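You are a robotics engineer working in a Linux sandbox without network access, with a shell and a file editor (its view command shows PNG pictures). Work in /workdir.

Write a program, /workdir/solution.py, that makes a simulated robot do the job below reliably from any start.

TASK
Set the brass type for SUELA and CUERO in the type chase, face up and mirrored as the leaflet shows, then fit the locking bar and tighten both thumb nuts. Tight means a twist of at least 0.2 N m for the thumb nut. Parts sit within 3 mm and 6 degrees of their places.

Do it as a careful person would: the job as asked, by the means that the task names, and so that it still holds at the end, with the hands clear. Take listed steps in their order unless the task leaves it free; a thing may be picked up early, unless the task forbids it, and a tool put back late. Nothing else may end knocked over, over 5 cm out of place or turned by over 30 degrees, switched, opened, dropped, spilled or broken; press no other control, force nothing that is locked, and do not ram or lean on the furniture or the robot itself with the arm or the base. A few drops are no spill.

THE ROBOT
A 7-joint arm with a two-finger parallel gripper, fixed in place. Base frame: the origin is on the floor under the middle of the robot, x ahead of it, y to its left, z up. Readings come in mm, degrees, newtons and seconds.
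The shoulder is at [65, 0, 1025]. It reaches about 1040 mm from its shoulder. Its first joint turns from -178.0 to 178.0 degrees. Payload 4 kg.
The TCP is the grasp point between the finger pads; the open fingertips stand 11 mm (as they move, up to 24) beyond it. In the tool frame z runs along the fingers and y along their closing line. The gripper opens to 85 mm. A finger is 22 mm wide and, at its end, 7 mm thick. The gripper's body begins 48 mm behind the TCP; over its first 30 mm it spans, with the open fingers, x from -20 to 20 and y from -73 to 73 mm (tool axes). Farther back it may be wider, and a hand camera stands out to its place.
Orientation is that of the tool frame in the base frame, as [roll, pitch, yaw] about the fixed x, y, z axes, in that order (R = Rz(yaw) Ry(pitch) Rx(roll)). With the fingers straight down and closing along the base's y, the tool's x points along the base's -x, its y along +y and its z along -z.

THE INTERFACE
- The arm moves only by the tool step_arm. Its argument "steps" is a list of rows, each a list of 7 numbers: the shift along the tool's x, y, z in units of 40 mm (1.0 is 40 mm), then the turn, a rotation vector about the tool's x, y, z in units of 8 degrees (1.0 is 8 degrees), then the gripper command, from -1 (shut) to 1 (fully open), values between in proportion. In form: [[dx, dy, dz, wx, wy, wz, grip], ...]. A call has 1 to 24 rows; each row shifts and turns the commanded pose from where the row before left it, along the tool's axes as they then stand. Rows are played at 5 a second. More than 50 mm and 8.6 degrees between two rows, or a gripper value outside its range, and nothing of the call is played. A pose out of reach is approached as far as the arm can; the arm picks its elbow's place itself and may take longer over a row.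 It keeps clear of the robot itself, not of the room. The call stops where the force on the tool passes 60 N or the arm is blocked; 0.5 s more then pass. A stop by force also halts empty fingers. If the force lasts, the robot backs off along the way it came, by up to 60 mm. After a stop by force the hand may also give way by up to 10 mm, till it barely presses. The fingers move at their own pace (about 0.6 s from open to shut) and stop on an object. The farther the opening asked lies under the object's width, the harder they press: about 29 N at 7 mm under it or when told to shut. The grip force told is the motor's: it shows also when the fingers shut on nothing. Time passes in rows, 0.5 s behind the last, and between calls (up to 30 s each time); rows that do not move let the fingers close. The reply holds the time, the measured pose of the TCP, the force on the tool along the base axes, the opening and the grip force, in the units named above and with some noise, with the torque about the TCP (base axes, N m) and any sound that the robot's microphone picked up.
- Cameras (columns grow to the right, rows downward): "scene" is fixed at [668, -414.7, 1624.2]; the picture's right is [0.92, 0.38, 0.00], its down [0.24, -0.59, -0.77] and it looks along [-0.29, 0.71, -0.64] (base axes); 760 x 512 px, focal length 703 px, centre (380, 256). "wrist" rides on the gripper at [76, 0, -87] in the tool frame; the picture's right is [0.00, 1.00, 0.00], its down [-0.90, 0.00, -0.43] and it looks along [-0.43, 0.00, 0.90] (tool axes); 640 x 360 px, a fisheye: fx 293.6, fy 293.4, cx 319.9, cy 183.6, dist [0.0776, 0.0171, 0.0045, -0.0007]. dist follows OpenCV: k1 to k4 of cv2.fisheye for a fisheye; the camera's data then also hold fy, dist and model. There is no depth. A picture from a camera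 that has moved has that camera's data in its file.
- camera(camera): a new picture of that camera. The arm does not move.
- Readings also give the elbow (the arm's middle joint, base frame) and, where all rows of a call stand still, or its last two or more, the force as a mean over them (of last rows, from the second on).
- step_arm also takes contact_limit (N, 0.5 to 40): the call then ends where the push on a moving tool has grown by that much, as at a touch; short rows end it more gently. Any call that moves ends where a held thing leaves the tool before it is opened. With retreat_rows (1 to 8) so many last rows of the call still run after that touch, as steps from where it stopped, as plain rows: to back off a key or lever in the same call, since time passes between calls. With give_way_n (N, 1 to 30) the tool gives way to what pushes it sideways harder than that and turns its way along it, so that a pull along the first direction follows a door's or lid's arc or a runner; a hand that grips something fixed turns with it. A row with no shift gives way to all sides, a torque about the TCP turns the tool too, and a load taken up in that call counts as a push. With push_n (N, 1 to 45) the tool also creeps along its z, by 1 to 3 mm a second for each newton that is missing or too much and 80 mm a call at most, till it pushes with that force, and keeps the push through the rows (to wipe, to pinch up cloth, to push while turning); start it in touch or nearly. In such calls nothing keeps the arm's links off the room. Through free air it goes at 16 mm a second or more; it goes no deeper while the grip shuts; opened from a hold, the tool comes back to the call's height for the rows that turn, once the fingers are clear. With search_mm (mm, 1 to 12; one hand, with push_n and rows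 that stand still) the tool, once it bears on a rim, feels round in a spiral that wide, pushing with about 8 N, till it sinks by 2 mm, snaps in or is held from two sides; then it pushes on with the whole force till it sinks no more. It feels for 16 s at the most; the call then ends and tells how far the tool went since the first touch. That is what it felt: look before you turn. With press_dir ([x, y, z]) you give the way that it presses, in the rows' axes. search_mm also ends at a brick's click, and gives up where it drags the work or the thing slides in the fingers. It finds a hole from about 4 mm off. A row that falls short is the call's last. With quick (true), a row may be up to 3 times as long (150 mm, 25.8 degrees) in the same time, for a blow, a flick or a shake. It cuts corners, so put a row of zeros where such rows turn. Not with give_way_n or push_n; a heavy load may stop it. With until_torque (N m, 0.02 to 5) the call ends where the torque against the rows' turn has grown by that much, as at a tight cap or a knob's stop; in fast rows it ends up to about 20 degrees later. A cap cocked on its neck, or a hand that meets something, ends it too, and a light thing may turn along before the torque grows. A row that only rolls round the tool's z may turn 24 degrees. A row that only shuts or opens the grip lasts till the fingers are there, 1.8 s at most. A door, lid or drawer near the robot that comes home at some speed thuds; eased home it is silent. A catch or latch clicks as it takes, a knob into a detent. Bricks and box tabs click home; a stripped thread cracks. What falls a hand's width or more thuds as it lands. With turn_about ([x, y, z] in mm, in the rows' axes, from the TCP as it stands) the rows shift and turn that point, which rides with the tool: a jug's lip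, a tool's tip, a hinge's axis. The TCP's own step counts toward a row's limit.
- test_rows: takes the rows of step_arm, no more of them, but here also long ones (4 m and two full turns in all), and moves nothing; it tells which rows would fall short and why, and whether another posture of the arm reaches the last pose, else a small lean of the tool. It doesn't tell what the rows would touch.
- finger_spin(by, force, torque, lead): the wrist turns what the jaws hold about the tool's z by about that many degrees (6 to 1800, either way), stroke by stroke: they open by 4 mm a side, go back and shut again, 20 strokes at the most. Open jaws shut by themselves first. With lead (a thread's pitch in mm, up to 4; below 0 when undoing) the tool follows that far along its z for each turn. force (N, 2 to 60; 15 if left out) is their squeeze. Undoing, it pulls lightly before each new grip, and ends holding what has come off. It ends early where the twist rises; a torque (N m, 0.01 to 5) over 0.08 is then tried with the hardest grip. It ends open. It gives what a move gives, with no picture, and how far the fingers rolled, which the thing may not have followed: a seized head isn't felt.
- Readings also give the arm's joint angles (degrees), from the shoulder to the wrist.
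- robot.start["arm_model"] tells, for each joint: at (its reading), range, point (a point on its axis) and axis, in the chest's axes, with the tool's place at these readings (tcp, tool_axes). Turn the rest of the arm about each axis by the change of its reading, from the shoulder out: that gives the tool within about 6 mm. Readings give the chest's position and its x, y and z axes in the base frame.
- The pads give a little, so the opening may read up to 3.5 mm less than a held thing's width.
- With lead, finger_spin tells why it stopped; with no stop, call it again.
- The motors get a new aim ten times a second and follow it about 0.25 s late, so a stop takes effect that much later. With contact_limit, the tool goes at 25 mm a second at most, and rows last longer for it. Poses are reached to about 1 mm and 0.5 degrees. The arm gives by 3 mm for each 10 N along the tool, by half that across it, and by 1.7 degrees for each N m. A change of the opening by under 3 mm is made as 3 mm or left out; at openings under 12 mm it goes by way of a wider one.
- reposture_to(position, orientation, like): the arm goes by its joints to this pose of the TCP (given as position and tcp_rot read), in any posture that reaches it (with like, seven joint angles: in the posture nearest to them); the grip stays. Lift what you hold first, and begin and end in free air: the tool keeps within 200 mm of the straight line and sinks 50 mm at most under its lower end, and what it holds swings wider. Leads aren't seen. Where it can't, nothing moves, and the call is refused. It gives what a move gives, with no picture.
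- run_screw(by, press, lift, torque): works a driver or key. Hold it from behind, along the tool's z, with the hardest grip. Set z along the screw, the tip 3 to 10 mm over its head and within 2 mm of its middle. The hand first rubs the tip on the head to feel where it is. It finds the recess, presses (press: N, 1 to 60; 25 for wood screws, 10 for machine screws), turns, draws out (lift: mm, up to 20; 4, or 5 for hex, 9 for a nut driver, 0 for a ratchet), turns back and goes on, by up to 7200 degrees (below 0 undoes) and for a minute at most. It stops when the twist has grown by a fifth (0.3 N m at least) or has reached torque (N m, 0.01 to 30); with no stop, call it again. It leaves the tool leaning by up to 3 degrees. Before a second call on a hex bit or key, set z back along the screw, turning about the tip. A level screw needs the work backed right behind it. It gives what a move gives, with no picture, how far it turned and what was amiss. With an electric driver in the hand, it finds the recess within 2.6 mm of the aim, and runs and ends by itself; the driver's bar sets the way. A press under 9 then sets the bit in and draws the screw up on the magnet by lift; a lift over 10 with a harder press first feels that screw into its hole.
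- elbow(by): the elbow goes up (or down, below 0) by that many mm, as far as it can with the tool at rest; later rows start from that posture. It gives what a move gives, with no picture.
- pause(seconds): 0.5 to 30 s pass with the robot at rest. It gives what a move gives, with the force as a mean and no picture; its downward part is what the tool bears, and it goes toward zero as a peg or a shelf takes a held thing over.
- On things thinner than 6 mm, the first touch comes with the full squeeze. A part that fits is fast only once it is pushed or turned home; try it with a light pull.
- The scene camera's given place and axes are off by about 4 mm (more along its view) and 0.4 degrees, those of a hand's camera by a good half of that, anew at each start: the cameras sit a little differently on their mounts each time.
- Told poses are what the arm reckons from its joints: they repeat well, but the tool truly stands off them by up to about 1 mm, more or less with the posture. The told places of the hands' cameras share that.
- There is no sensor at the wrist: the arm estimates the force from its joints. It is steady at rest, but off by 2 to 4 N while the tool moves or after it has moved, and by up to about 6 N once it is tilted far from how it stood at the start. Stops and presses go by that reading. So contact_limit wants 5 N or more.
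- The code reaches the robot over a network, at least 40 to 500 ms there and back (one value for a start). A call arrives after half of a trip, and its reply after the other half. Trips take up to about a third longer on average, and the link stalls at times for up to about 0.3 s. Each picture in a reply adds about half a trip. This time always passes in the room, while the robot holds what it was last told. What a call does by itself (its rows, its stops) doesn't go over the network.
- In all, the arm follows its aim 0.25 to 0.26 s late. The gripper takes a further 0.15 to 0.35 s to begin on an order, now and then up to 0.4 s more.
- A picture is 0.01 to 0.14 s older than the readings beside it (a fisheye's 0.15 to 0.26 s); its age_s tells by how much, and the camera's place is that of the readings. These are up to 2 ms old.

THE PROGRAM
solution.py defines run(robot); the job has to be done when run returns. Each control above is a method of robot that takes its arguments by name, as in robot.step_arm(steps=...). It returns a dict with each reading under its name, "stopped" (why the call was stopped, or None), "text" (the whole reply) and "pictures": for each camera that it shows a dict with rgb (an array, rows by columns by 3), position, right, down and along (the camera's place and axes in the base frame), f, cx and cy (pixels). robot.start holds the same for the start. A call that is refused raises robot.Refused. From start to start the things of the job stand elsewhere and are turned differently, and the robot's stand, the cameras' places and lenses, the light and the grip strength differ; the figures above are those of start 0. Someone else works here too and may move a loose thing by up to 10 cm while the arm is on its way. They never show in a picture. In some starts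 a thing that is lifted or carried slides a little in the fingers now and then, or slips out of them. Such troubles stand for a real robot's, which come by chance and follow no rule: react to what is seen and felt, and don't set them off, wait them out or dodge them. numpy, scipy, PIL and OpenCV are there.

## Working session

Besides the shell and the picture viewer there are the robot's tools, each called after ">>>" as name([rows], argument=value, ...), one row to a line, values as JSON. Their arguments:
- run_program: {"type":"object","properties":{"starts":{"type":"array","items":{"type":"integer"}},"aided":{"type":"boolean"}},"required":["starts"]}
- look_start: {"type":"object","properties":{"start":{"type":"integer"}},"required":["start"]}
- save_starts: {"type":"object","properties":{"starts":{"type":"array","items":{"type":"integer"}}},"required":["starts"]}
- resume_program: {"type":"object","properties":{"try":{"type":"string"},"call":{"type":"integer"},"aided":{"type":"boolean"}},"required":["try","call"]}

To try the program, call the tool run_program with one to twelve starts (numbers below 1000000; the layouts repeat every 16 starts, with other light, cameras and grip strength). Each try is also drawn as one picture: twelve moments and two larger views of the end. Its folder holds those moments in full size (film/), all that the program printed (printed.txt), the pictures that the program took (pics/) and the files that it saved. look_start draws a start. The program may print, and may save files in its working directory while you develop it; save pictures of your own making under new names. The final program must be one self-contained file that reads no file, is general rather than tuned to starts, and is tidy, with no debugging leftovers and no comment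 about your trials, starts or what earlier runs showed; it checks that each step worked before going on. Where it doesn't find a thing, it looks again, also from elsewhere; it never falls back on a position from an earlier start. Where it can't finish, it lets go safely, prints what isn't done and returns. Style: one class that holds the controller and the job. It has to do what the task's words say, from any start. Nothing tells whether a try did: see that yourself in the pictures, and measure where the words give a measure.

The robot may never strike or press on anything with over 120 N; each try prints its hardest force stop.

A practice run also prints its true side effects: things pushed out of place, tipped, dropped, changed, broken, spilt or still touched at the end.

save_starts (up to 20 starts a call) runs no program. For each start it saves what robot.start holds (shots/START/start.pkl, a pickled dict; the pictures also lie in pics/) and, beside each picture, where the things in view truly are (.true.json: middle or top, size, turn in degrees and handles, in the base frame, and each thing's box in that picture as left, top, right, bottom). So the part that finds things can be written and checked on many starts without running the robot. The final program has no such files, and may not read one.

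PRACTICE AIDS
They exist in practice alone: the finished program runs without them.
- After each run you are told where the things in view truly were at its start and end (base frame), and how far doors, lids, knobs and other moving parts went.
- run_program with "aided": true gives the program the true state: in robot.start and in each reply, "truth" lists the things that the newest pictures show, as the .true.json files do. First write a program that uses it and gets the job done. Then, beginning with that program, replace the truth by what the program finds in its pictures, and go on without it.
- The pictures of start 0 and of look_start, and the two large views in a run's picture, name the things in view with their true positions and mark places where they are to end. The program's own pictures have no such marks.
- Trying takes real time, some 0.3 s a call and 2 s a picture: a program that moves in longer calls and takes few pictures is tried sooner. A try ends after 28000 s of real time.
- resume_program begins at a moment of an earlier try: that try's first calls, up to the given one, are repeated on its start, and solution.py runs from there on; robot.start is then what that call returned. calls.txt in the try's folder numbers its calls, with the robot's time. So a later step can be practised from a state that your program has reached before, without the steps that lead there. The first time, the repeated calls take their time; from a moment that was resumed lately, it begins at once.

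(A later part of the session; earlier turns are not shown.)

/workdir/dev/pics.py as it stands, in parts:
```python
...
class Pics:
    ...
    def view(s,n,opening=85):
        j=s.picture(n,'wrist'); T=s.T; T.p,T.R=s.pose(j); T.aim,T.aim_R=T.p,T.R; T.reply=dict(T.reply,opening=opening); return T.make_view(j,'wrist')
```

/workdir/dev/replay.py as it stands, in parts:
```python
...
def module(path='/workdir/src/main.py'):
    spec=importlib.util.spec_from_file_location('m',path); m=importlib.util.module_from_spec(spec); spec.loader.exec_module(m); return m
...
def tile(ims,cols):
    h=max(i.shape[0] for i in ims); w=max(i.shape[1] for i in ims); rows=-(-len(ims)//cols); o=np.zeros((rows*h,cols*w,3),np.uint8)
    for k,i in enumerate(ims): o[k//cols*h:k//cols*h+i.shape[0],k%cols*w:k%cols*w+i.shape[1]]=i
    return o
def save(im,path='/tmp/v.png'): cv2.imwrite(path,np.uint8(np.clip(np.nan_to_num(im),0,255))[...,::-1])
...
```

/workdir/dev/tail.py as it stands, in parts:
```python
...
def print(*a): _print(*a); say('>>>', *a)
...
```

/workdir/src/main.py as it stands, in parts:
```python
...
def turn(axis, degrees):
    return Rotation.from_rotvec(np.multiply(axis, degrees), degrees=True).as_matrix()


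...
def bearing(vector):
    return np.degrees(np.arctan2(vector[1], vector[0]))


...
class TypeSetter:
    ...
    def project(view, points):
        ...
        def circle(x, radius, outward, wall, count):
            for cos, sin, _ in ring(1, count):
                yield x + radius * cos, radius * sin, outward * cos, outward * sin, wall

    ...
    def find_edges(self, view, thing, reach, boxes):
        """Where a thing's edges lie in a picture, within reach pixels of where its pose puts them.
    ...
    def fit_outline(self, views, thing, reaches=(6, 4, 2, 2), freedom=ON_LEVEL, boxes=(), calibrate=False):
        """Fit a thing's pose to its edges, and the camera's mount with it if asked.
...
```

```bash
cd /workdir; sed -n 1010,1490p src/main.py
```

```text
                    middle, height = thing.p + steps * stride * thing.R[:, 0], abs(thing.R[2, 1:]) @ size[1:]
                elif final and thing.kind in WIDTH:
                    # The fingers stay over the pocket's rim, and behind the side that will meet the last letter set.
                    middle, over_foot = thing.p - thing.R[:, 0] * (12.5 - size[0] / 2), max(12 - corner, over_foot)
                else:
                    middle = thing.p + steps * stride * unit(at_height(R[:, 0], 0))
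                if over_foot > height - 5:
                    continue
                p = middle + (over_foot + corner - height / 2) * Z - TIP * R[:, 2]
                cost += stance.cost + 30 * (stance.final and not final) + self.hand_cost(p, R, stance.width, thing)
                cost += 12 * min(lift, max(0, over_foot + 9 - height))  # a shallow grasp is apt to miss
                cost += 25 * sum(np.linalg.norm(p - old.p) < 12 and np.trace(R.T @ old.R) > 2.8 for old in self.missed)
                if cost < best.cost:
                    best = Record(p=p, R=R, held_R=stance.held_R, width=stance.width, final=final, cost=cost)
        return best

    def unlist(self, thing):
        self.loose = [other for other in self.loose if other is not thing]

    def grasp_for(self, thing):
        grasp = self.plan_grasp(thing)
        if grasp.cost == np.inf:
            raise RuntimeError(f"{thing.kind} is out of reach")
        return grasp

    def pick(self, thing):
        """Look closely at a thing that stands on the bench, and take it."""
        for _ in range(3):
            grasp = self.grasp_for(thing)
            self.gap = grasp.width + 18
            self.travel(grasp.p - 55 * grasp.R[:, 2], grasp.R)
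            seen = self.recognise(self.look(), thing, [thing])
            if not seen or seen.kind != thing.kind:
                self.unlist(thing)
                seen = self.examine(thing)
                if seen and seen.stands and seen.kind == thing.kind:
                    return self.take(seen)
                self.mirages.append(thing)
                raise RuntimeError(f"{thing.kind} is not where it was seen")
            if seen.kind in "SO" and seen.R[:, 0] @ thing.R[:, 0] < 0:
                seen.R = seen.R @ turn(Z, 180)
            seen.R = thing.R if seen.kind == "nut" else seen.R
            steady = np.linalg.norm(seen.p - thing.p) < 8 and seen.R[:, 0] @ thing.R[:, 0] > .98
            thing.p, thing.R = seen.p, seen.R
            if steady:
                return self.take(thing)
        raise RuntimeError(f"{thing.kind} does not keep its place")

    def take(self, thing):
        """Shut the fingers on a thing whose pose has just been seen."""
        grasp = self.grasp_for(thing)
        self.unlist(thing)
        self.missed.append(grasp)
        self.gap, self.handled = grasp.width + 9, True
        self.travel(grasp.p + 28 * Z, grasp.R)
        if self.feel(grasp.p, step=3, limit=9) and np.linalg.norm(self.p - grasp.p) > (2.5 if thing.stands else 5):
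            raise RuntimeError(f"the fingers met something on their way round {thing.kind}")
        self.grip(0)
        width = self.reply["opening"]
        if width < 5 or abs(width - grasp.width) > (2.5 if thing.stands else 7 if thing.kind == "nut" else 5):
            self.grip(max(width, grasp.width) + 9)
            raise RuntimeError(f"the fingers missed {thing.kind}")
        self.missed.pop()
        self.held = Record(kind=thing.kind, p=(thing.p - self.p) @ self.R * [1, 0, 1], R=grasp.held_R,
                           width=width, final=grasp.final, origin=(thing, grasp.p, grasp.R))
        self.lift()

    def lift(self):
        """Lift the held thing over its neighbours and on, away from the bench's edge if that is near."""
        places = self.aim + np.vstack([0 * Z, ring(40, 12)])
        room = self.on_map(2.5 * ndimage.distance_transform_edt(self.off_bench == 0), places)
        if room[0] < 60:
            self.glide(self.aim + 30 * Z, step=15)
            self.glide(at_height(places[room.argmax()], self.level + CARRY), step=15)
        self.rise()

    def hand_for(self, p, R):
        """The hand's pose that puts the held thing at a pose."""
        hand = R @ self.held.R.T
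        return p - hand @ self.held.p, hand

    def let_go(self):
        width, self.held = self.held.width, None
        self.grip(width + 6)
        self.rise()

    def plan_parking(self):
        """A bare spot in sight where the held thing rests as near to upright as can be and is easy to take again.

        Returns the thing as it would lie there and the hand's pose for that, or None."""
        room = 2.5 * ndimage.distance_transform_edt(self.bare_bench(self.look("scene")))
        held, size, here = self.held, SIZE[self.held.kind], self.aim + self.aim_R @ self.held.p
        upright, pitch = self.best_rest(held.kind, held.R)
        # A bar that would stand on its edge is leant over so far that it settles on its broad side.
        leans = [turn(X, lean) for lean in ((38, -38) if held.kind == "bar" and not upright else (0,))]
        lying = hand_axes(bearing(self.aim_R[:, 0]), pitch) @ held.R
        options = []
        for p in (at_height(self.map_middle, self.level + abs(lying[2]) @ size / 2) + lattice(300, 20)).reshape(-1, 3):
            for extra in range(-100, 101, 25) if 340 < np.hypot(*(p - SHOULDER)[:2]) < 660 else ():
                R = turn(Z, bearing(p - SHOULDER) - bearing(here - SHOULDER) + extra) @ lying
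                space = self.on_map(room, p + np.outer(np.linspace(-.5, .5, 7) * size[0], R[:, 0])).min()
                pose = self.hand_for(p, R)
                swing = self.wrist(*pose)[1] - self.wrist(self.aim, self.aim_R)[1]
                if space > 20 and abs(swing) < 140 and self.reachable(*pose):
                    cost = np.linalg.norm(p - here) + abs(extra) / 2 + 3 * max(0, self.overhang(p) + 100)
                    option = Record(kind=held.kind, p=p, R=R, stands=upright == 1)
                    options.append((cost / 8 + 2 * max(0, 50 - space), option))
        least, plan = np.inf, None
        for (cost, option), lean in itertools.product(sorted(options, key=lambda option: option[0])[:600], leans):
            pose = self.hand_for(option.p, option.R @ lean)
            cost += self.hand_cost(*pose, held.width)
            if cost < least - 15 and (cost := cost + self.plan_grasp(option).cost) < least:
                least, plan = cost, (option, *pose)
        return plan

    def park(self):
        """Put the held thing down on a bare spot or, if none shows wherever the arm stands, where it came from."""
        self.rise()
        plan = self.plan_parking()
        for x in (-120, 120):
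            if not plan:
                above = self.within_reach(self.in_chase(x, 0, 170))
                self.travel(above, self.along_rows(above)[0])
                plan = self.plan_parking()
        parked, goal, hand = plan or self.held.origin
        move = self.glide if plan else self.travel
        move(at_height(goal, self.level + CARRY), hand)
        self.glide(goal + 30 * Z, step=12)
        self.feel(goal - 10 * Z, step=2)
        self.let_go()
        return parked

    def list_as_standing(self, thing):
        thing.stands, thing.sure, thing.plain, thing.clearness = True, True, True, np.inf
        self.loose.append(thing)

    def stand_up(self, thing):
        """Bring a part that lies anyhow to stand on the bench; tell whether one was there."""
        self.unlist(thing)
        for turns in range(7):
            seen = self.examine(thing)
            if not seen:
                self.mirages += [] if turns else [thing]
                return turns > 0
            if seen.stands:
                self.list_as_standing(seen)
                return True
            self.take(seen)
            thing = self.park()
        raise RuntimeError(f"{thing.kind} could not be stood up")

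    def take_stock(self):
        """Find all loose parts anew, stand up those that have fallen, and see that the set letters are in place."""
        before, self.loose, close = [thing for thing in self.loose if thing.sure], [], False
        for _ in range(8):
            views = self.survey(close)
            self.loose += [thing for thing in before
                           if thing.kind in self.missing() and not self.among(thing, self.loose)]
            for thing in self.loose:
                thing.sure = thing.sure or thing.plain and not self.handled or self.among(thing, before)
                if thing.sure:
                    self.bench |= (abs((self.map_cells() - thing.p) @ thing.R) < SIZE[thing.kind] / 2 + 20).all(-1)
            for doubtful in [thing for thing in self.loose if not thing.sure]:
                self.stand_up(doubtful)
            if self.missing() and (self.handled or close) and any(map(self.stand_up, self.suspects(views))):
                continue
            if not self.review_rows():
                continue
            if not self.missing():
                self.unseated = []
                return
            if close:
                break
            close = True
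        raise RuntimeError("not found: " + ", ".join(self.missing().elements()))

    def fetch(self, kind):
        """Take a part in a grasp fit for the chase, by way of a nearer spot if need be."""
        things = [thing for thing in self.loose if thing.kind == kind]
        if not things:
            raise RuntimeError(f"no {kind} is known to be left")
        thing = min(things, key=lambda thing: self.plan_grasp(thing).cost)
        for _ in range(4):
            self.pick(thing)
            if self.held.final:
                return
            thing = self.park()
            self.list_as_standing(thing)
        raise RuntimeError(f"{kind} could not be taken upright")

    # ------------------------------------------------------------------ the job

    def held_for(self, x, y, bottom, swing=0):
        """The hand's pose with the held part at a place in the chase, its underside that far over the plate."""
        middle = self.in_chase(x, y, bottom + SIZE[self.held.kind][2] / 2)
        return self.hand_for(middle, self.chase.R @ turn(Z, swing))

    def underside(self):
        """How far the held part's underside is over the plate."""
        return (self.p + self.R @ self.held.p)[2] - SIZE[self.held.kind][2] / 2 - self.in_chase(0, 0, 0)[2]

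    def held_pose(self):
        return Record(kind=self.held.kind, p=self.p + self.R @ self.held.p, R=self.R @ self.held.R)

    def hover(self, x, y, swing=0):
        """Bring the held part over a place in the chase, and see where the chase is now."""
        for _ in range(3):
            self.travel(*self.held_for(x, y, 34, swing))
            view = self.look()
            if self.check_chase(view):
                return view
            self.locate_chase()
        raise RuntimeError("the chase is not where it was seen")

    def lower(self, x, y, rim, bottom, swing=0):
        """Lower the held part to just over a rim, aim anew and go on down; tell whether it touched."""
        p, R = self.held_for(x, y, rim + 1.5, swing)
        if self.feel(p, R):
            return True
        return self.feel(self.held_for(x, y, bottom, swing)[0] + at_height(p - self.p, 0), step=1.2)

    def letters_in(self, row):
        return [part for part in self.fitted if part.row is row]

    def unfit(self, part):
        """Strike a part off those in the chase; returns it as a loose thing at its place there."""
        self.fitted = [other for other in self.fitted if other is not part]
        return Record(kind=part.kind, p=self.chase.p + self.chase.R @ part.p, R=self.chase.R, stands=False)

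    def seated(self, view, part):
        """Whether a view shows a letter face up on its pocket's floor; notes its place along the row."""
        for short in (0, 3):
            block = Record(kind=part.kind, p=self.chase.p + self.chase.R @ (part.p - short * X), R=self.chase.R)
            for fit in self.fit_blocks(view, [block], face_only=True):
                x, y, _ = (fit.p - self.chase.p) @ self.chase.R
                if (fit.score > .7 and abs(y - part.row.y) < 2 and abs(x - part.packed) < 4
                        and abs(turn_between(block.R, fit.R)[2]) < 6):
                    part.p[0] = x
                    return True
        return False

    def look_at_letter(self, part):
        """Whether a set letter is seated, as seen from either end of its row."""
        for R in self.along_rows(self.chase.p):
            self.rise()
            self.grip(50)
            self.travel(at_height(self.in_chase(part.packed, part.row.y, 0), self.level + CARRY) - 20 * R[:, 0], R)
            view = self.look()
            if self.check_chase(view) and self.seated(view, part):
                return True
        return False

    def review_rows(self):
        """Tell whether the open end of each row is in order; a letter that is not counts as loose again."""
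        ends = [] if any(part.kind == "bar" for part in self.fitted) else [self.letters_in(row)[-1:] for row in ROWS]
        unseated = [self.unfit(part) for part in itertools.chain(*ends) if not self.look_at_letter(part)]
        self.unseated += unseated
        return not unseated

    def fetch_letter(self, row):
        """Take the next letter of a row or, if the one before it leaves too little room for the last, that one."""
        before = self.letters_in(row)
        if len(before) < len(row.word) - 1 or before[-1].packed - before[-1].p[0] < 1.8:
            return self.fetch(row.word[len(before)])
        letter = self.unfit(before[-1])
        self.unseated.append(letter)
        self.take(Record(kind=letter.kind, p=letter.p, R=letter.R, stands=True))
        self.unseated.pop()
        if not self.held.final:
            raise RuntimeError(f"{letter.kind} could not be taken upright")

    def set_letter(self, row):
        """Set a letter of a row: into the pocket, along it up to its neighbour, and down."""
        self.fetch_letter(row)
        before, char = self.letters_in(row), self.held.kind
        half, tops = WIDTH[char] / 2, SIZE[char][2] - POCKET_DEPTH
        end = before[-1].p[0] - WIDTH[before[-1].kind] / 2 if before else row.half
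        packed = row.half - sum(WIDTH[part.kind] for part in before) - half
        entry = end - half - min(4, (end + row.half) / 2 - half)
        view = self.hover(entry - 5, row.y)
        fits = self.fit_blocks(view, [self.held_pose()], np.array([[*self.R[:, 0], 0, 0, 0]]))
        shift = (fits[0].p - self.held_pose().p) @ self.R[:, 0] if fits else np.inf
        if abs(shift) > 4 or fits[0].score < .45:
            raise RuntimeError(f"{char} has shifted in the fingers")
        self.held.p[0] += shift
        sight = self.held.p - self.eye
        self.glide(*self.held_for(entry, row.y, tops + 10), step=6)
        for along, across in ((0, 0), (0, .6), (0, -.6), (.9, 0), (.9, .6), (.9, -.6), (-.9, 0), (0, 1.2), (0, -1.2)):
            if not self.lower(entry + along, row.y + across, 0, -POCKET_DEPTH - 7):
                raise RuntimeError(f"{char} touches nothing in its pocket")
            # The picture cannot tell a slide along its line of sight; the height of the touch can.
            surface = tops if self.underside() > tops - 2 else 0 if self.underside() > -1.5 else -POCKET_DEPTH
            slide = self.underside() - surface
            if 1 < abs(slide) < 6.5:
                self.held.p = self.held.p + slide * sight / sight[2]
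            if surface < 0:
                break
            entry -= surface == tops
            self.glide(self.aim + 4 * Z, step=4)
        else:
            raise RuntimeError(f"{char} does not go into its pocket")
        place = entry + along
        if len(before) < len(row.word) - 1:
            place = packed
            self.glide(self.aim + 1.5 * Z)
            self.feel(self.held_for(packed + .3, row.y + across, 1.2 - POCKET_DEPTH)[0], limit=12)
            self.feel(self.aim - 4 * Z, step=1, limit=5)
        part = Record(kind=char, row=row, packed=packed,
                      p=np.array([place, row.y, (SIZE["chase"][2] + SIZE[char][2]) / 2 - POCKET_DEPTH]))
        self.fitted.append(part)
        self.let_go()
        view = self.look()
        if not (self.check_chase(view) and self.seated(view, part) or self.look_at_letter(part)):
            self.unseated.append(self.unfit(part))
            raise RuntimeError(f"{char} is not seated")

    def press_on(self, x, height):
        """How far over a height the shut fingers touch, on the line between the rows."""
        p = self.in_chase(x, 0, height + TIP)
        self.rise()
        self.grip(0)
        self.travel(p + 17 * Z, self.along_rows(p)[0])
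        self.feel(p - 4 * Z)
        excess = self.p[2] - p[2]
        self.rise()
        return excess

    def fit_bar(self):
        """Thread the bar on both studs and let it down between the rows."""
        self.fetch("bar")
        way = self.along_rows(self.chase.p)[0][:, 0] @ self.chase.R[:, 0]
        swing = 0 if self.held.R[0, 0] * way > 0 else 180
        view = self.hover(20 * way, 0, swing)
        slides = np.c_[self.R.T[[0, 2]], np.zeros((2, 3))]
        fit = self.fit_outline([view], self.held_pose(), (10, 6, 4, 2, 2), slides)
        if fit.score > .4:
            self.held.p = (fit.p - self.p) @ self.R
        lowest = SIZE["S"][2] - POCKET_DEPTH + 1 - (self.held.p[2] + SIZE["bar"][2] / 2 - TIP)
        self.glide(*self.held_for(0, 0, STUD_HEIGHT + 8, swing), step=6)
        for along, across in ((0, 0), (0, 1), (0, -1), (1, 0), (-1, 0), (2, 0), (-2, 0)):
            if not self.lower(along, across, STUD_HEIGHT, lowest, swing) or self.underside() < STUD_HEIGHT - 4:
                break
            self.glide(self.aim + 4 * Z, step=4)
        else:
            raise RuntimeError("the bar does not go onto its studs")
        self.let_go()
        if not any(max([abs(self.press_on(x, SIZE["bar"][2])) for x in (-58, 58)]) < 2 for _ in range(2)):
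            raise RuntimeError("the bar does not lie on the plate")
        self.fitted.append(Record(kind="bar", row=None, p=(SIZE["chase"] + SIZE["bar"]) * Z / 2))

    def place_nut(self, x):
        """Put a thumb nut on a stud."""
        self.fetch("nut")
        hand = self.along_rows(self.in_chase(x, 0, 0))[0]
        self.held.R = hand.T @ self.chase.R
        self.hover(x - 35 * hand[:, 0] @ self.chase.R[:, 0], 0)
        self.glide(*self.held_for(x, 0, STUD_HEIGHT + 12), step=12)
        self.lower(x, 0, STUD_HEIGHT, STUD_HEIGHT - 10)
        if self.underside() > STUD_HEIGHT - 3:
            self.play([(self.aim, self.aim_R)] * 3, push_n=8, search_mm=4)
        if self.underside() > STUD_HEIGHT - 2:
            raise RuntimeError("the nut does not go onto its stud")
        self.let_go()
        height = (SIZE["chase"][2] + SIZE["nut"][2]) / 2 + SIZE["bar"][2]
        self.fitted.append(Record(kind="nut", row=None, p=np.array([x, 0, height]), tight=False, tries=0))

    def stroke(self, p, R, degrees, step, twist):
        """Take the nut anew at a pose and turn it; tell whether it resisted with a twist, and the angle turned."""
        self.grip(38)
        self.roll(min(0, wrap(bearing(self.aim_R[:, 0]) - bearing(R[:, 0]) + 90) - 90))
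        self.glide(p, R)
        self.grip(0)
        if abs(self.reply["opening"] - SIZE["nut"][0]) > 2.5:
            self.grip(38)
            raise RuntimeError("the fingers missed the nut")
        resisted = self.roll(degrees, step, until_torque=twist)
        return resisted, wrap(bearing(R[:, 0]) - bearing(self.R[:, 0]))

    def screw_down(self, x, gap):
        """Turn a nut down by a gap and on till the hand stalls or slips; tell whether it then resists the twist."""
        p = self.in_chase(x, 0, SIZE["bar"][2] + COLLAR + .5 + TIP)
        self.grip(38)
        self.travel(p + 22 * Z, hand_axes(bearing(p - SHOULDER)))
        self.roll(-85)
        R = hand_axes(bearing(p - SHOULDER) + 85)
        if self.feel(p, R, step=3, limit=12) and self.p[2] > p[2] + 4:
            raise RuntimeError("the fingers met something on their way round the nut")
        left, stalls = 360 * (gap / THREAD + .8), 0
        while left > 0 and stalls < 3:
            _, turned = self.stroke(p, R, 170, 22, MOST_TWIST)
            left, stalls = left - turned, stalls + 1 if turned < 60 else 0
        # The arm's sense of twist is rough, so it is asked several times, each over more than a facet of the rim.
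        proven = sum(self.stroke(p, R, 38, 3, TWIST)[0] for _ in range(5)) >= 3
        self.grip(38)
        return proven

    def tighten(self, nut):
        """Screw a nut down till it resists the twist asked for and is felt to sit on the bar."""
        x, proven = nut.p[0], False
        nut.tries += 1
        R = self.along_rows(self.in_chase(x, 0, 0))[0]
        self.rise()
        self.grip(38)
        self.travel(at_height(self.in_chase(x, 0, 0), self.level + CARRY) - 35 * R[:, 0], R)
        if not self.check_chase(self.look()):
            self.locate_chase()
        for rounds_left in (3, 2, 1, 0):
            gap = self.press_on(x, SIZE["bar"][2] + SIZE["nut"][2])
            if not -1.3 < gap < 10:
                self.unfit(nut)
                raise RuntimeError("the nut is not on its stud")
            nut.tight = proven and gap < .8
            if nut.tight:
                return
            proven = rounds_left and self.screw_down(x, gap)
        raise RuntimeError("the nut does not get tight")

    def steps_left(self):
        """What is still to do, in its order: a name, a method and its arguments for each step."""
        steps = [(f"{char} of {row.word}", self.set_letter, row)
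                 for row in ROWS for char in row.word[len(self.letters_in(row)):]]
        if all(part.kind != "bar" for part in self.fitted):
            steps.append(("the locking bar", self.fit_bar))
        nuts = sorted((part for part in self.fitted if part.kind == "nut"), key=lambda nut: nut.tries)
        steps += [("a thumb nut", self.place_nut, x) for x in (STUD_X, -STUD_X) if all(nut.p[0] != x for nut in nuts)]
        return steps + [("tightening a thumb nut", self.tighten, nut) for nut in nuts if not nut.tight]

    def free_hand(self):
        """Put down whatever is held and get clear of the bench."""
        if self.held and self.held.final:
            self.list_as_standing(self.park())
        elif self.held:
            self.park()
        self.rise()
        self.grip(50)

    def draw_back(self):
        """End with the hand empty and well above the work."""
        for _ in range(3):
            try:
                self.free_hand()
                self.glide(self.within_reach(at_height(self.aim, max(self.aim[2], self.level + 200))))
                return
            except (RuntimeError, ValueError, self.robot.Refused) as trouble:
                print(f"While drawing back: {trouble}")

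    def work(self):
        """Go through the steps; after any trouble, free the hand and take stock before going on."""
        measured, in_order, fewest, tries = False, False, np.inf, 0
        while self.steps_left() and tries < 9:
            tries += 1
            try:
                if not measured:
                    self.find_chase()
                    self.calibrate()
                    measured = True
                elif not in_order:
                    self.free_hand()
                    self.locate_chase()
                if not in_order:
                    self.take_stock()
                    in_order = True
                _, step, *arguments = self.steps_left()[0]
                step(*arguments)
            except (RuntimeError, ValueError, self.robot.Refused) as trouble:
                print(f"Trouble: {trouble}")
                in_order = False
            if len(self.steps_left()) < fewest:
                fewest, tries = len(self.steps_left()), 0
        self.draw_back()
        left = [step[0] for step in self.steps_left()]
        print("Not done: " + ", ".join(left) if left else "The job is done.")


def run(robot):
    TypeSetter(robot).work()
```

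```bash
cd /workdir; cat dev/pics.py; cat /tmp/q.py; ls runs | tail -30; ls runs/033_start112 runs/033_start112/pics | head -150
```

```text
"""A controller rebuilt from the pictures of a try alone."""
import sys,json,glob,os; sys.path.insert(0,'/workdir/dev')
from replay import *
from scipy.spatial.transform import Rotation
class Pics:
    def __init__(s,run,m):
        s.d=sorted(glob.glob(f'/workdir/runs/{run}*'))[0]+'/pics/'; s.m=m
        s.ns=sorted(int(os.path.basename(f).split('_')[0]) for f in glob.glob(s.d+'*_wrist.png'))
        w=s.picture(0,'wrist'); s.M=np.column_stack([[0,1,0],[-.9026,0,-.4305],[-.4305,0,.9026]]); p,R=s.pose(w)
        class Rb: start=dict(position=p,tcp_rot=Rotation.from_matrix(R).as_euler('xyz',degrees=True),opening=85,pictures=dict(scene=s.picture(0,'scene'),wrist=w))
        T=s.T=m.TypeSetter(Rb); T.find_chase()
        T.chase=T.chase_near(s.view(s.ns[1]),250,m.AT_ANY_LEVEL); views=[s.view(n) for n in s.ns[2:7]]
        one,other=(T.chase_near(v,150,m.AT_ANY_LEVEL).p for v in (views[1],views[3]))
        T.chase.p=m.at_height((one+other)/2,T.level+9.5); T.mount[:3]=(T.chase.p-one)@views[1].told_R
        fit=T.fit_outline([T.mounted(v,T.mount) for v in views],T.chase,(8,6,4,2,2),calibrate=True); T.chase,T.mount=fit,fit.mount
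        for n in s.ns[7:11]: T.map_bench(s.view(n))
    def picture(s,n,c):
        j=json.load(open(s.d+f'{n:03d}_{c}.json')); j['rgb']=cv2.imread(s.d+f'{n:03d}_{c}.png')[...,::-1]; return j
    def pose(s,j):
        R=Rotation.from_matrix(np.column_stack([j['right'],j['down'],j['along']])@s.M.T).as_matrix(); return np.array(j['position'])-R@[76,0,-87],R
    def view(s,n,opening=85):
        j=s.picture(n,'wrist'); T=s.T; T.p,T.R=s.pose(j); T.aim,T.aim_R=T.p,T.R; T.reply=dict(T.reply,opening=opening); return T.make_view(j,'wrist')
import sys,json,glob,os; sys.path.insert(0,'/workdir/dev')
from replay import *
d=sys.argv[1]; a,b=int(sys.argv[2]),int(sys.argv[3]); sc=float(sys.argv[4]) if len(sys.argv)>4 else .5
step=int(sys.argv[5]) if len(sys.argv)>5 else 1
ns=sorted(int(os.path.basename(f).split('_')[0]) for f in glob.glob(f'/workdir/runs/{d}/pics/*_wrist.png'))
ims=[]
for n in [n for n in ns if a<=n<=b][::step]:
    j=json.load(open(f'/workdir/runs/{d}/pics/{n:03d}_wrist.json')); im=cv2.resize(cv2.imread(f'/workdir/runs/{d}/pics/{n:03d}_wrist.png')[...,::-1],None,fx=sc,fy=sc,interpolation=cv2.INTER_AREA)
    cv2.putText(im,str(n),(3,14),0,.5,(255,255,0),1); ims.append(im); print(n,j['position'],j['along'])
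save(tile(ims,int(1600/(640*sc))))
029_start24
029_start25
029_start27
030_start100
030_start101
030_start102
030_start103
030_start96
030_start97
030_start98
030_start99
031_start101
031_start98
031_start99
032_start104
032_start105
032_start106
032_start107
032_start108
032_start109
032_start110
032_start111
033_start112
033_start113
033_start114
033_start115
033_start116
033_start117
033_start118
033_start119
runs/033_start112:
calls.txt
film
film.png
pics
printed.txt
solution.py

runs/033_start112/pics:
000_scene.json
000_scene.png
000_wrist.json
000_wrist.png
006_wrist.json
006_wrist.png
010_wrist.json
010_wrist.png
013_wrist.json
013_wrist.png
019_wrist.json
019_wrist.png
025_wrist.json
025_wrist.png
028_wrist.json
028_wrist.png
041_wrist.json
041_wrist.png
045_wrist.json
045_wrist.png
049_wrist.json
049_wrist.png
053_wrist.json
053_wrist.png
061_wrist.json
061_wrist.png
065_wrist.json
065_wrist.png
069_wrist.json
069_wrist.png
073_wrist.json
073_wrist.png
077_wrist.json
077_wrist.png
081_wrist.json
081_wrist.png
085_wrist.json
085_wrist.png
089_wrist.json
089_wrist.png
093_wrist.json
093_wrist.png
096_wrist.json
096_wrist.png
1000_wrist.json
1000_wrist.png
1003_wrist.json
1003_wrist.png
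1007_wrist.json
1007_wrist.png
100_wrist.json
100_wrist.png
1010_wrist.json
1010_wrist.png
1015_wrist.json
1015_wrist.png
1018_wrist.json
1018_wrist.png
1022_wrist.json
1022_wrist.png
1025_wrist.json
1025_wrist.png
1030_wrist.json
1030_wrist.png
1033_wrist.json
1033_wrist.png
1037_wrist.json
1037_wrist.png
103_wrist.json
103_wrist.png
1040_wrist.json
1040_wrist.png
1045_wrist.json
1045_wrist.png
1048_wrist.json
1048_wrist.png
1052_wrist.json
1052_wrist.png
1058_wrist.json
1058_wrist.png
1062_wrist.json
1062_wrist.png
1065_wrist.json
1065_wrist.png
1068_wrist.json
1068_wrist.png
1074_wrist.json
1074_wrist.png
1077_wrist.json
1077_wrist.png
1080_wrist.json
1080_wrist.png
1083_wrist.json
1083_wrist.png
1086_wrist.json
1086_wrist.png
1089_wrist.json
1089_wrist.png
108_wrist.json
108_wrist.png
1092_wrist.json
1092_wrist.png
1095_wrist.json
1095_wrist.png
1098_wrist.json
1098_wrist.png
1101_wrist.json
1101_wrist.png
1104_wrist.json
1104_wrist.png
1108_wrist.json
1108_wrist.png
1112_wrist.json
1112_wrist.png
1115_wrist.json
1115_wrist.png
111_wrist.json
111_wrist.png
1120_wrist.json
1120_wrist.png
1123_wrist.json
1123_wrist.png
1129_wrist.json
1129_wrist.png
1132_wrist.json
1132_wrist.png
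1137_wrist.json
1137_wrist.png
1140_wrist.json
1140_wrist.png
1144_wrist.json
1144_wrist.png
1147_wrist.json
1147_wrist.png
1152_wrist.json
1152_wrist.png
1155_wrist.json
1155_wrist.png
1161_wrist.json
1161_wrist.png
1164_wrist.json
```

```bash
cd /workdir; cat dev/replay.py | head -60; python3 /tmp/q.py 033_start112 6 53 0.8
```

```text
import pickle, cv2, numpy as np, importlib.util, sys, glob
np.set_printoptions(suppress=True, precision=2, linewidth=220)
def load(run):
    run=sorted(glob.glob(f'/workdir/runs/{run}*'))[0] if not run.startswith('/') else run
    out=[]
    with open(run+'/calls.pkl','rb') as f:
        while True:
            try: n,k,r=pickle.load(f)
            except EOFError: break
            if r.get('pictures'): r['pictures']={c:{**v,'rgb':cv2.imdecode(v['rgb'],1)} for c,v in r['pictures'].items()}
            out.append((n,k,r))
    return out
def module(path='/workdir/src/main.py'):
    spec=importlib.util.spec_from_file_location('m',path); m=importlib.util.module_from_spec(spec); spec.loader.exec_module(m); return m
class Stop(BaseException): pass
class Fake:
    class Refused(Exception): pass
    def __init__(s,calls,until=10**9): s.calls=calls; s.start=calls[0][2]; s.i=0; s.until=until
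    n=property(lambda s:s.i)
    truth=property(lambda s:next((c[2]['truth'] for c in s.calls[s.i::-1] if c[2].get('truth')),None))
    def __getattr__(s,name):
        def call(**kw):
            if s.i>=s.until or s.i+1>=len(s.calls): raise Stop()
            n,k,r=s.calls[s.i+1]
            if n!=name:
                if name=='reposture_to': raise s.Refused('replayed refusal')
                raise Stop(f'diverged at {s.i+1}: {n} vs {name}')
            s.i+=1
            return r
        return call
def replay(run,until,path=None):
    import os
    d=sorted(glob.glob(f'/workdir/runs/{run}*'))[0]; calls=load(d); m=module(path or d+'/solution.py')
    T=m.TypeSetter(Fake(calls,until))
    try: T.work()
    except Stop as e: print('stop',T.robot.i,e)
    return m,T,calls
def view_at(T,calls,i):
    r=calls[i][2]; h=T.held; T.held=None; T.read(next(c[2] for c in calls[i::-1] if 'position' in c[2]),True); T.held=h; c=list(r['pictures'])[0]; return T.make_view(r['pictures'][c],c)
def tile(ims,cols):
    h=max(i.shape[0] for i in ims); w=max(i.shape[1] for i in ims); rows=-(-len(ims)//cols); o=np.zeros((rows*h,cols*w,3),np.uint8)
    for k,i in enumerate(ims): o[k//cols*h:k//cols*h+i.shape[0],k%cols*w:k%cols*w+i.shape[1]]=i
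    return o
def save(im,path='/tmp/v.png'): cv2.imwrite(path,np.uint8(np.clip(np.nan_to_num(im),0,255))[...,::-1])
def light(run):
    out=[]
    with open(sorted(glob.glob(f'/workdir/runs/{run}*'))[0]+'/calls.pkl','rb') as f:
        while True:
            try: out.append(pickle.load(f))
            except EOFError: return out
def pic(calls,i):
    v=list(calls[i][2]['pictures'].values())[0]['rgb']; return v if v.ndim==3 else cv2.imdecode(v,1)
def show(calls,a,b):
    for i in range(a,b):
        n,k,r=calls[i]; print(i,r.get('t'),n,{a:(b if a!='steps' else len(b)) for a,b in k.items() if a not in('position','orientation','like')},r.get('position'),r.get('tcp_rot'),'F',r.get('force'),'M',r.get('wrist_torque'),r.get('opening'),r.get('finger_force'),(r.get('stopped') or '')[:70])
6 [332.6, 604.0, 1014.7] [0.3044, -0.309, -0.901]
10 [384.8, 583.7, 920.7] [0.3043, -0.305, -0.9025]
13 [307.6, 605.0, 920.6] [0.3046, -0.3053, -0.9023]
19 [453.8, 566.9, 921.0] [-0.306, -0.3091, -0.9005]
25 [477.8, 491.3, 920.6] [-0.3036, 0.3031, -0.9033]
28 [400.8, 512.7, 921.1] [-0.3112, 0.3046, -0.9002]
41 [237.3, 590.8, 1054.8] [-0.3013, 0.3008, -0.9049]
45 [362.0, 555.8, 1054.2] [-0.3086, 0.3001, -0.9026]
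49 [482.6, 458.7, 1053.8] [-0.3095, 0.3048, -0.9008]
53 [595.0, 346.0, 1056.0] [-0.302, 0.3022, -0.9041]
```

View /tmp/v.png

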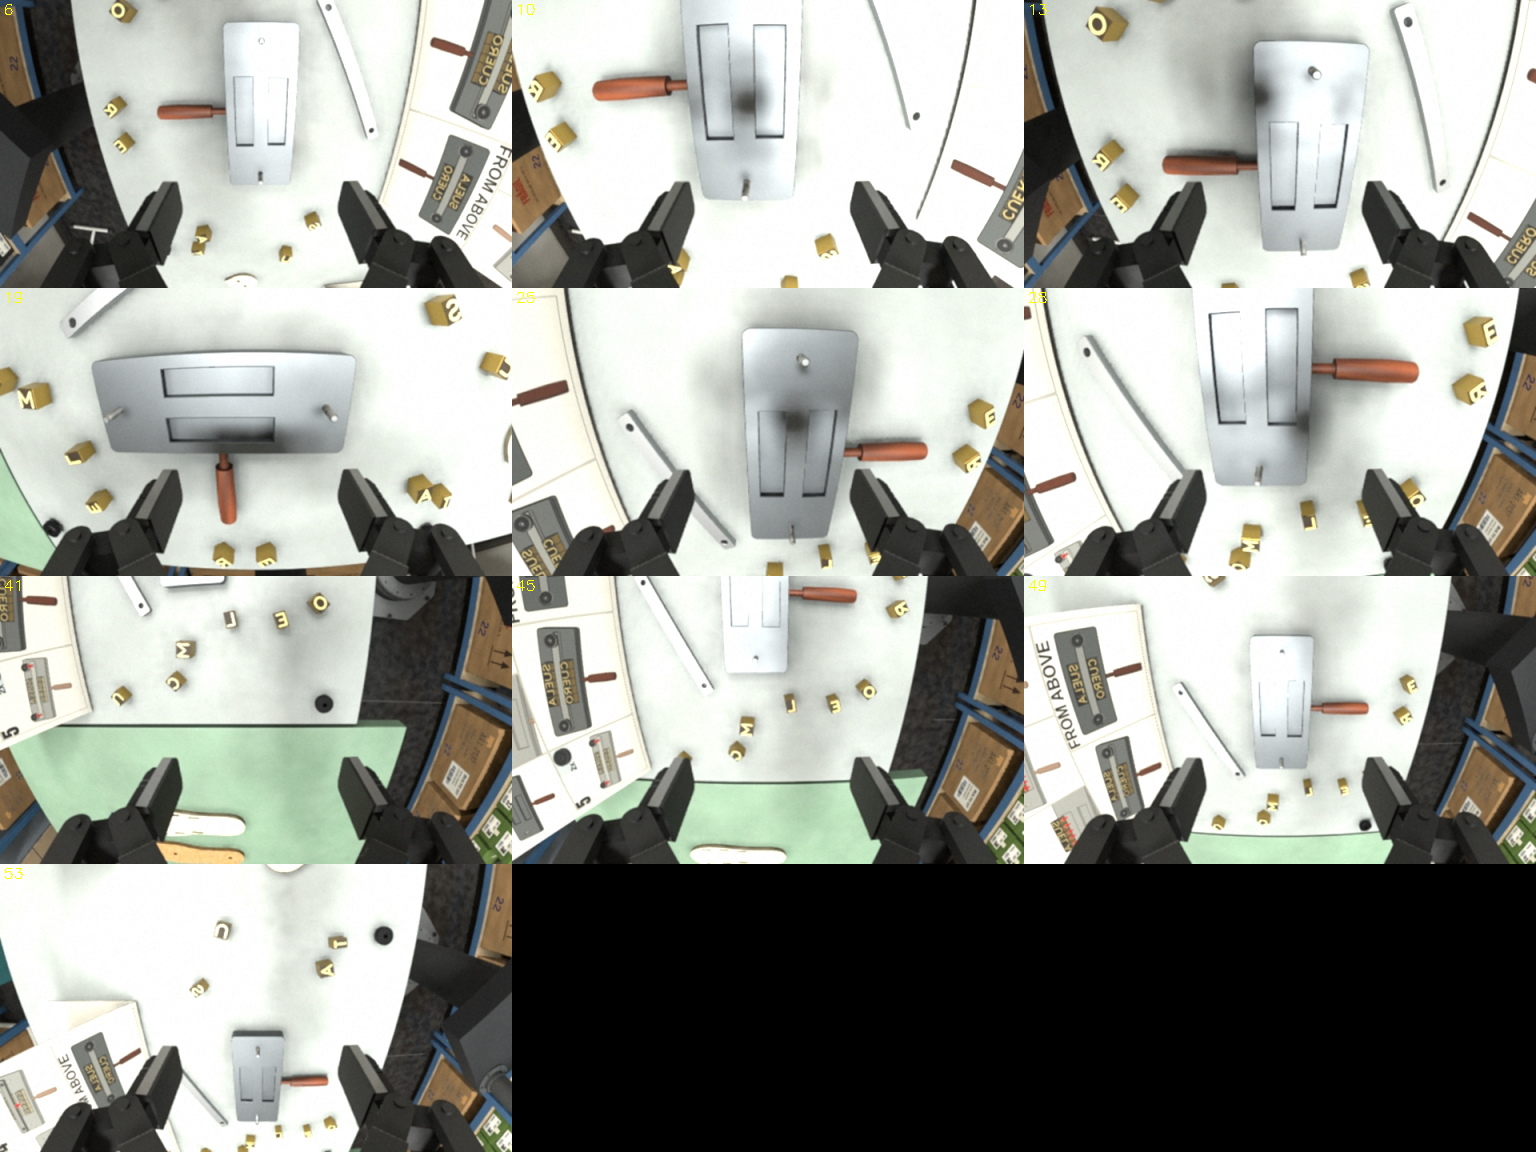

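```bash
cd /workdir; cat > /tmp/e.py <<'E'
import sys; sys.path.insert(0,'/workdir/dev')
from pics import *
m=module(); P=Pics('033_start112',m); T=P.T
print(T.level,T.chase.p,T.mount)
bar=m.Record(kind='bar',p=np.array([436,658,744.5]),R=m.turn(m.Z,-18))
ims=[]
for n in [6,13,28,45,49,77,93,89]:
    v=P.view(n); fit=T.fit_outline([v],bar,(4,2,2))
    px,ac,found,seen=T.find_edges(v,fit,2,[])
    mod=T.project(v,fit.p+T.outlines['bar'][:,:3]@fit.R.T)
    print(n,fit.p,m.bearing(fit.R[:,0]),fit.score,found.sum(),seen.sum(),len(seen))
    c=np.int32(mod.mean(0)); s=3
    im=cv2.resize(np.uint8(v.rgb),None,fx=s,fy=s,interpolation=cv2.INTER_CUBIC)
    for p,q,f,se in zip(px,mod,found,seen):
        cv2.circle(im,tuple(np.int32((q+.5)*s)),1,(0,0,255),-1)
        if se: cv2.circle(im,tuple(np.int32((p+.5)*s)),2,(0,200,0) if f else (255,0,0),-1)
    im=cv2.copyMakeBorder(im,400,400,400,400,cv2.BORDER_CONSTANT)
    c=c.clip(0,[639,359])*s+400
    ims.append(im[c[1]-330:c[1]+330,c[0]-200:c[0]+200])
save(tile(ims,4))
E
python3 /tmp/e.py; cat dev/barviews.py
```

```text
740 [392.66 547.58 749.5 ] [-2.28  0.21 -1.67 -0.55  0.08  0.18]
6 [435.56 659.47 744.5 ] -18.197765154113334 0.4492753623188406 32 69 80
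13 [434.87 658.64 744.5 ] -17.780228996778067 0.17105263157894737 16 76 80
28 [436.69 657.12 744.5 ] -18.638555429660514 0.42105263157894735 26 57 80
45 [437.11 658.76 744.5 ] -18.749396723430674 0.34285714285714286 26 70 80
49 [437.9  656.39 744.5 ] -18.5789208163444 0.375 36 80 80
77 [435.42 657.12 744.5 ] -18.70892091380475 0.27450980392156865 20 51 80
93 [434.04 658.43 744.5 ] -17.528698104095707 0.18309859154929578 15 71 80
89 [435.94 658.62 744.5 ] -18.525280401269256 0.4444444444444444 20 45 80
import sys; sys.path.insert(0,'/workdir/dev')
from state import *
import copy
def collect():
    m=module(); out=[]
    for run in ('018_start0','018_start2','020_start0','020_start2','020_start5','021_start5','021_start8','021_start12','021_start13','025_start1','025_start3','025_start12'):
        try: T,c=state(run,m)
        except BaseException as e: print(run,'x',repr(e)); continue
        for j in cams(c,0,len(c)):
            r=c[j-1][2]
            if 'wrist' not in c[j][2]['pictures'] or not 15<r.get('opening',0)<17 or r['finger_force']<10: continue
            t=[t for t in c[j][2].get('truth',[]) if kind(t)=='bar' and np.linalg.norm(np.subtract(t['centre'],r['position']))<30]
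            if t: out.append(dict(run=run,j=j,start=c[0][2]|{'pictures':{k:{a:b for a,b in v.items() if a!='rgb'} for k,v in c[0][2]['pictures'].items()}},view=view_at(T,c,j),reply=r,truth=t[0],state={k:getattr(T,k) for k in 'mount level chase white'.split()}))
        del c
    pickle.dump(out,open('/tmp/barviews.pkl','wb'))
if __name__=='__main__': collect()
```

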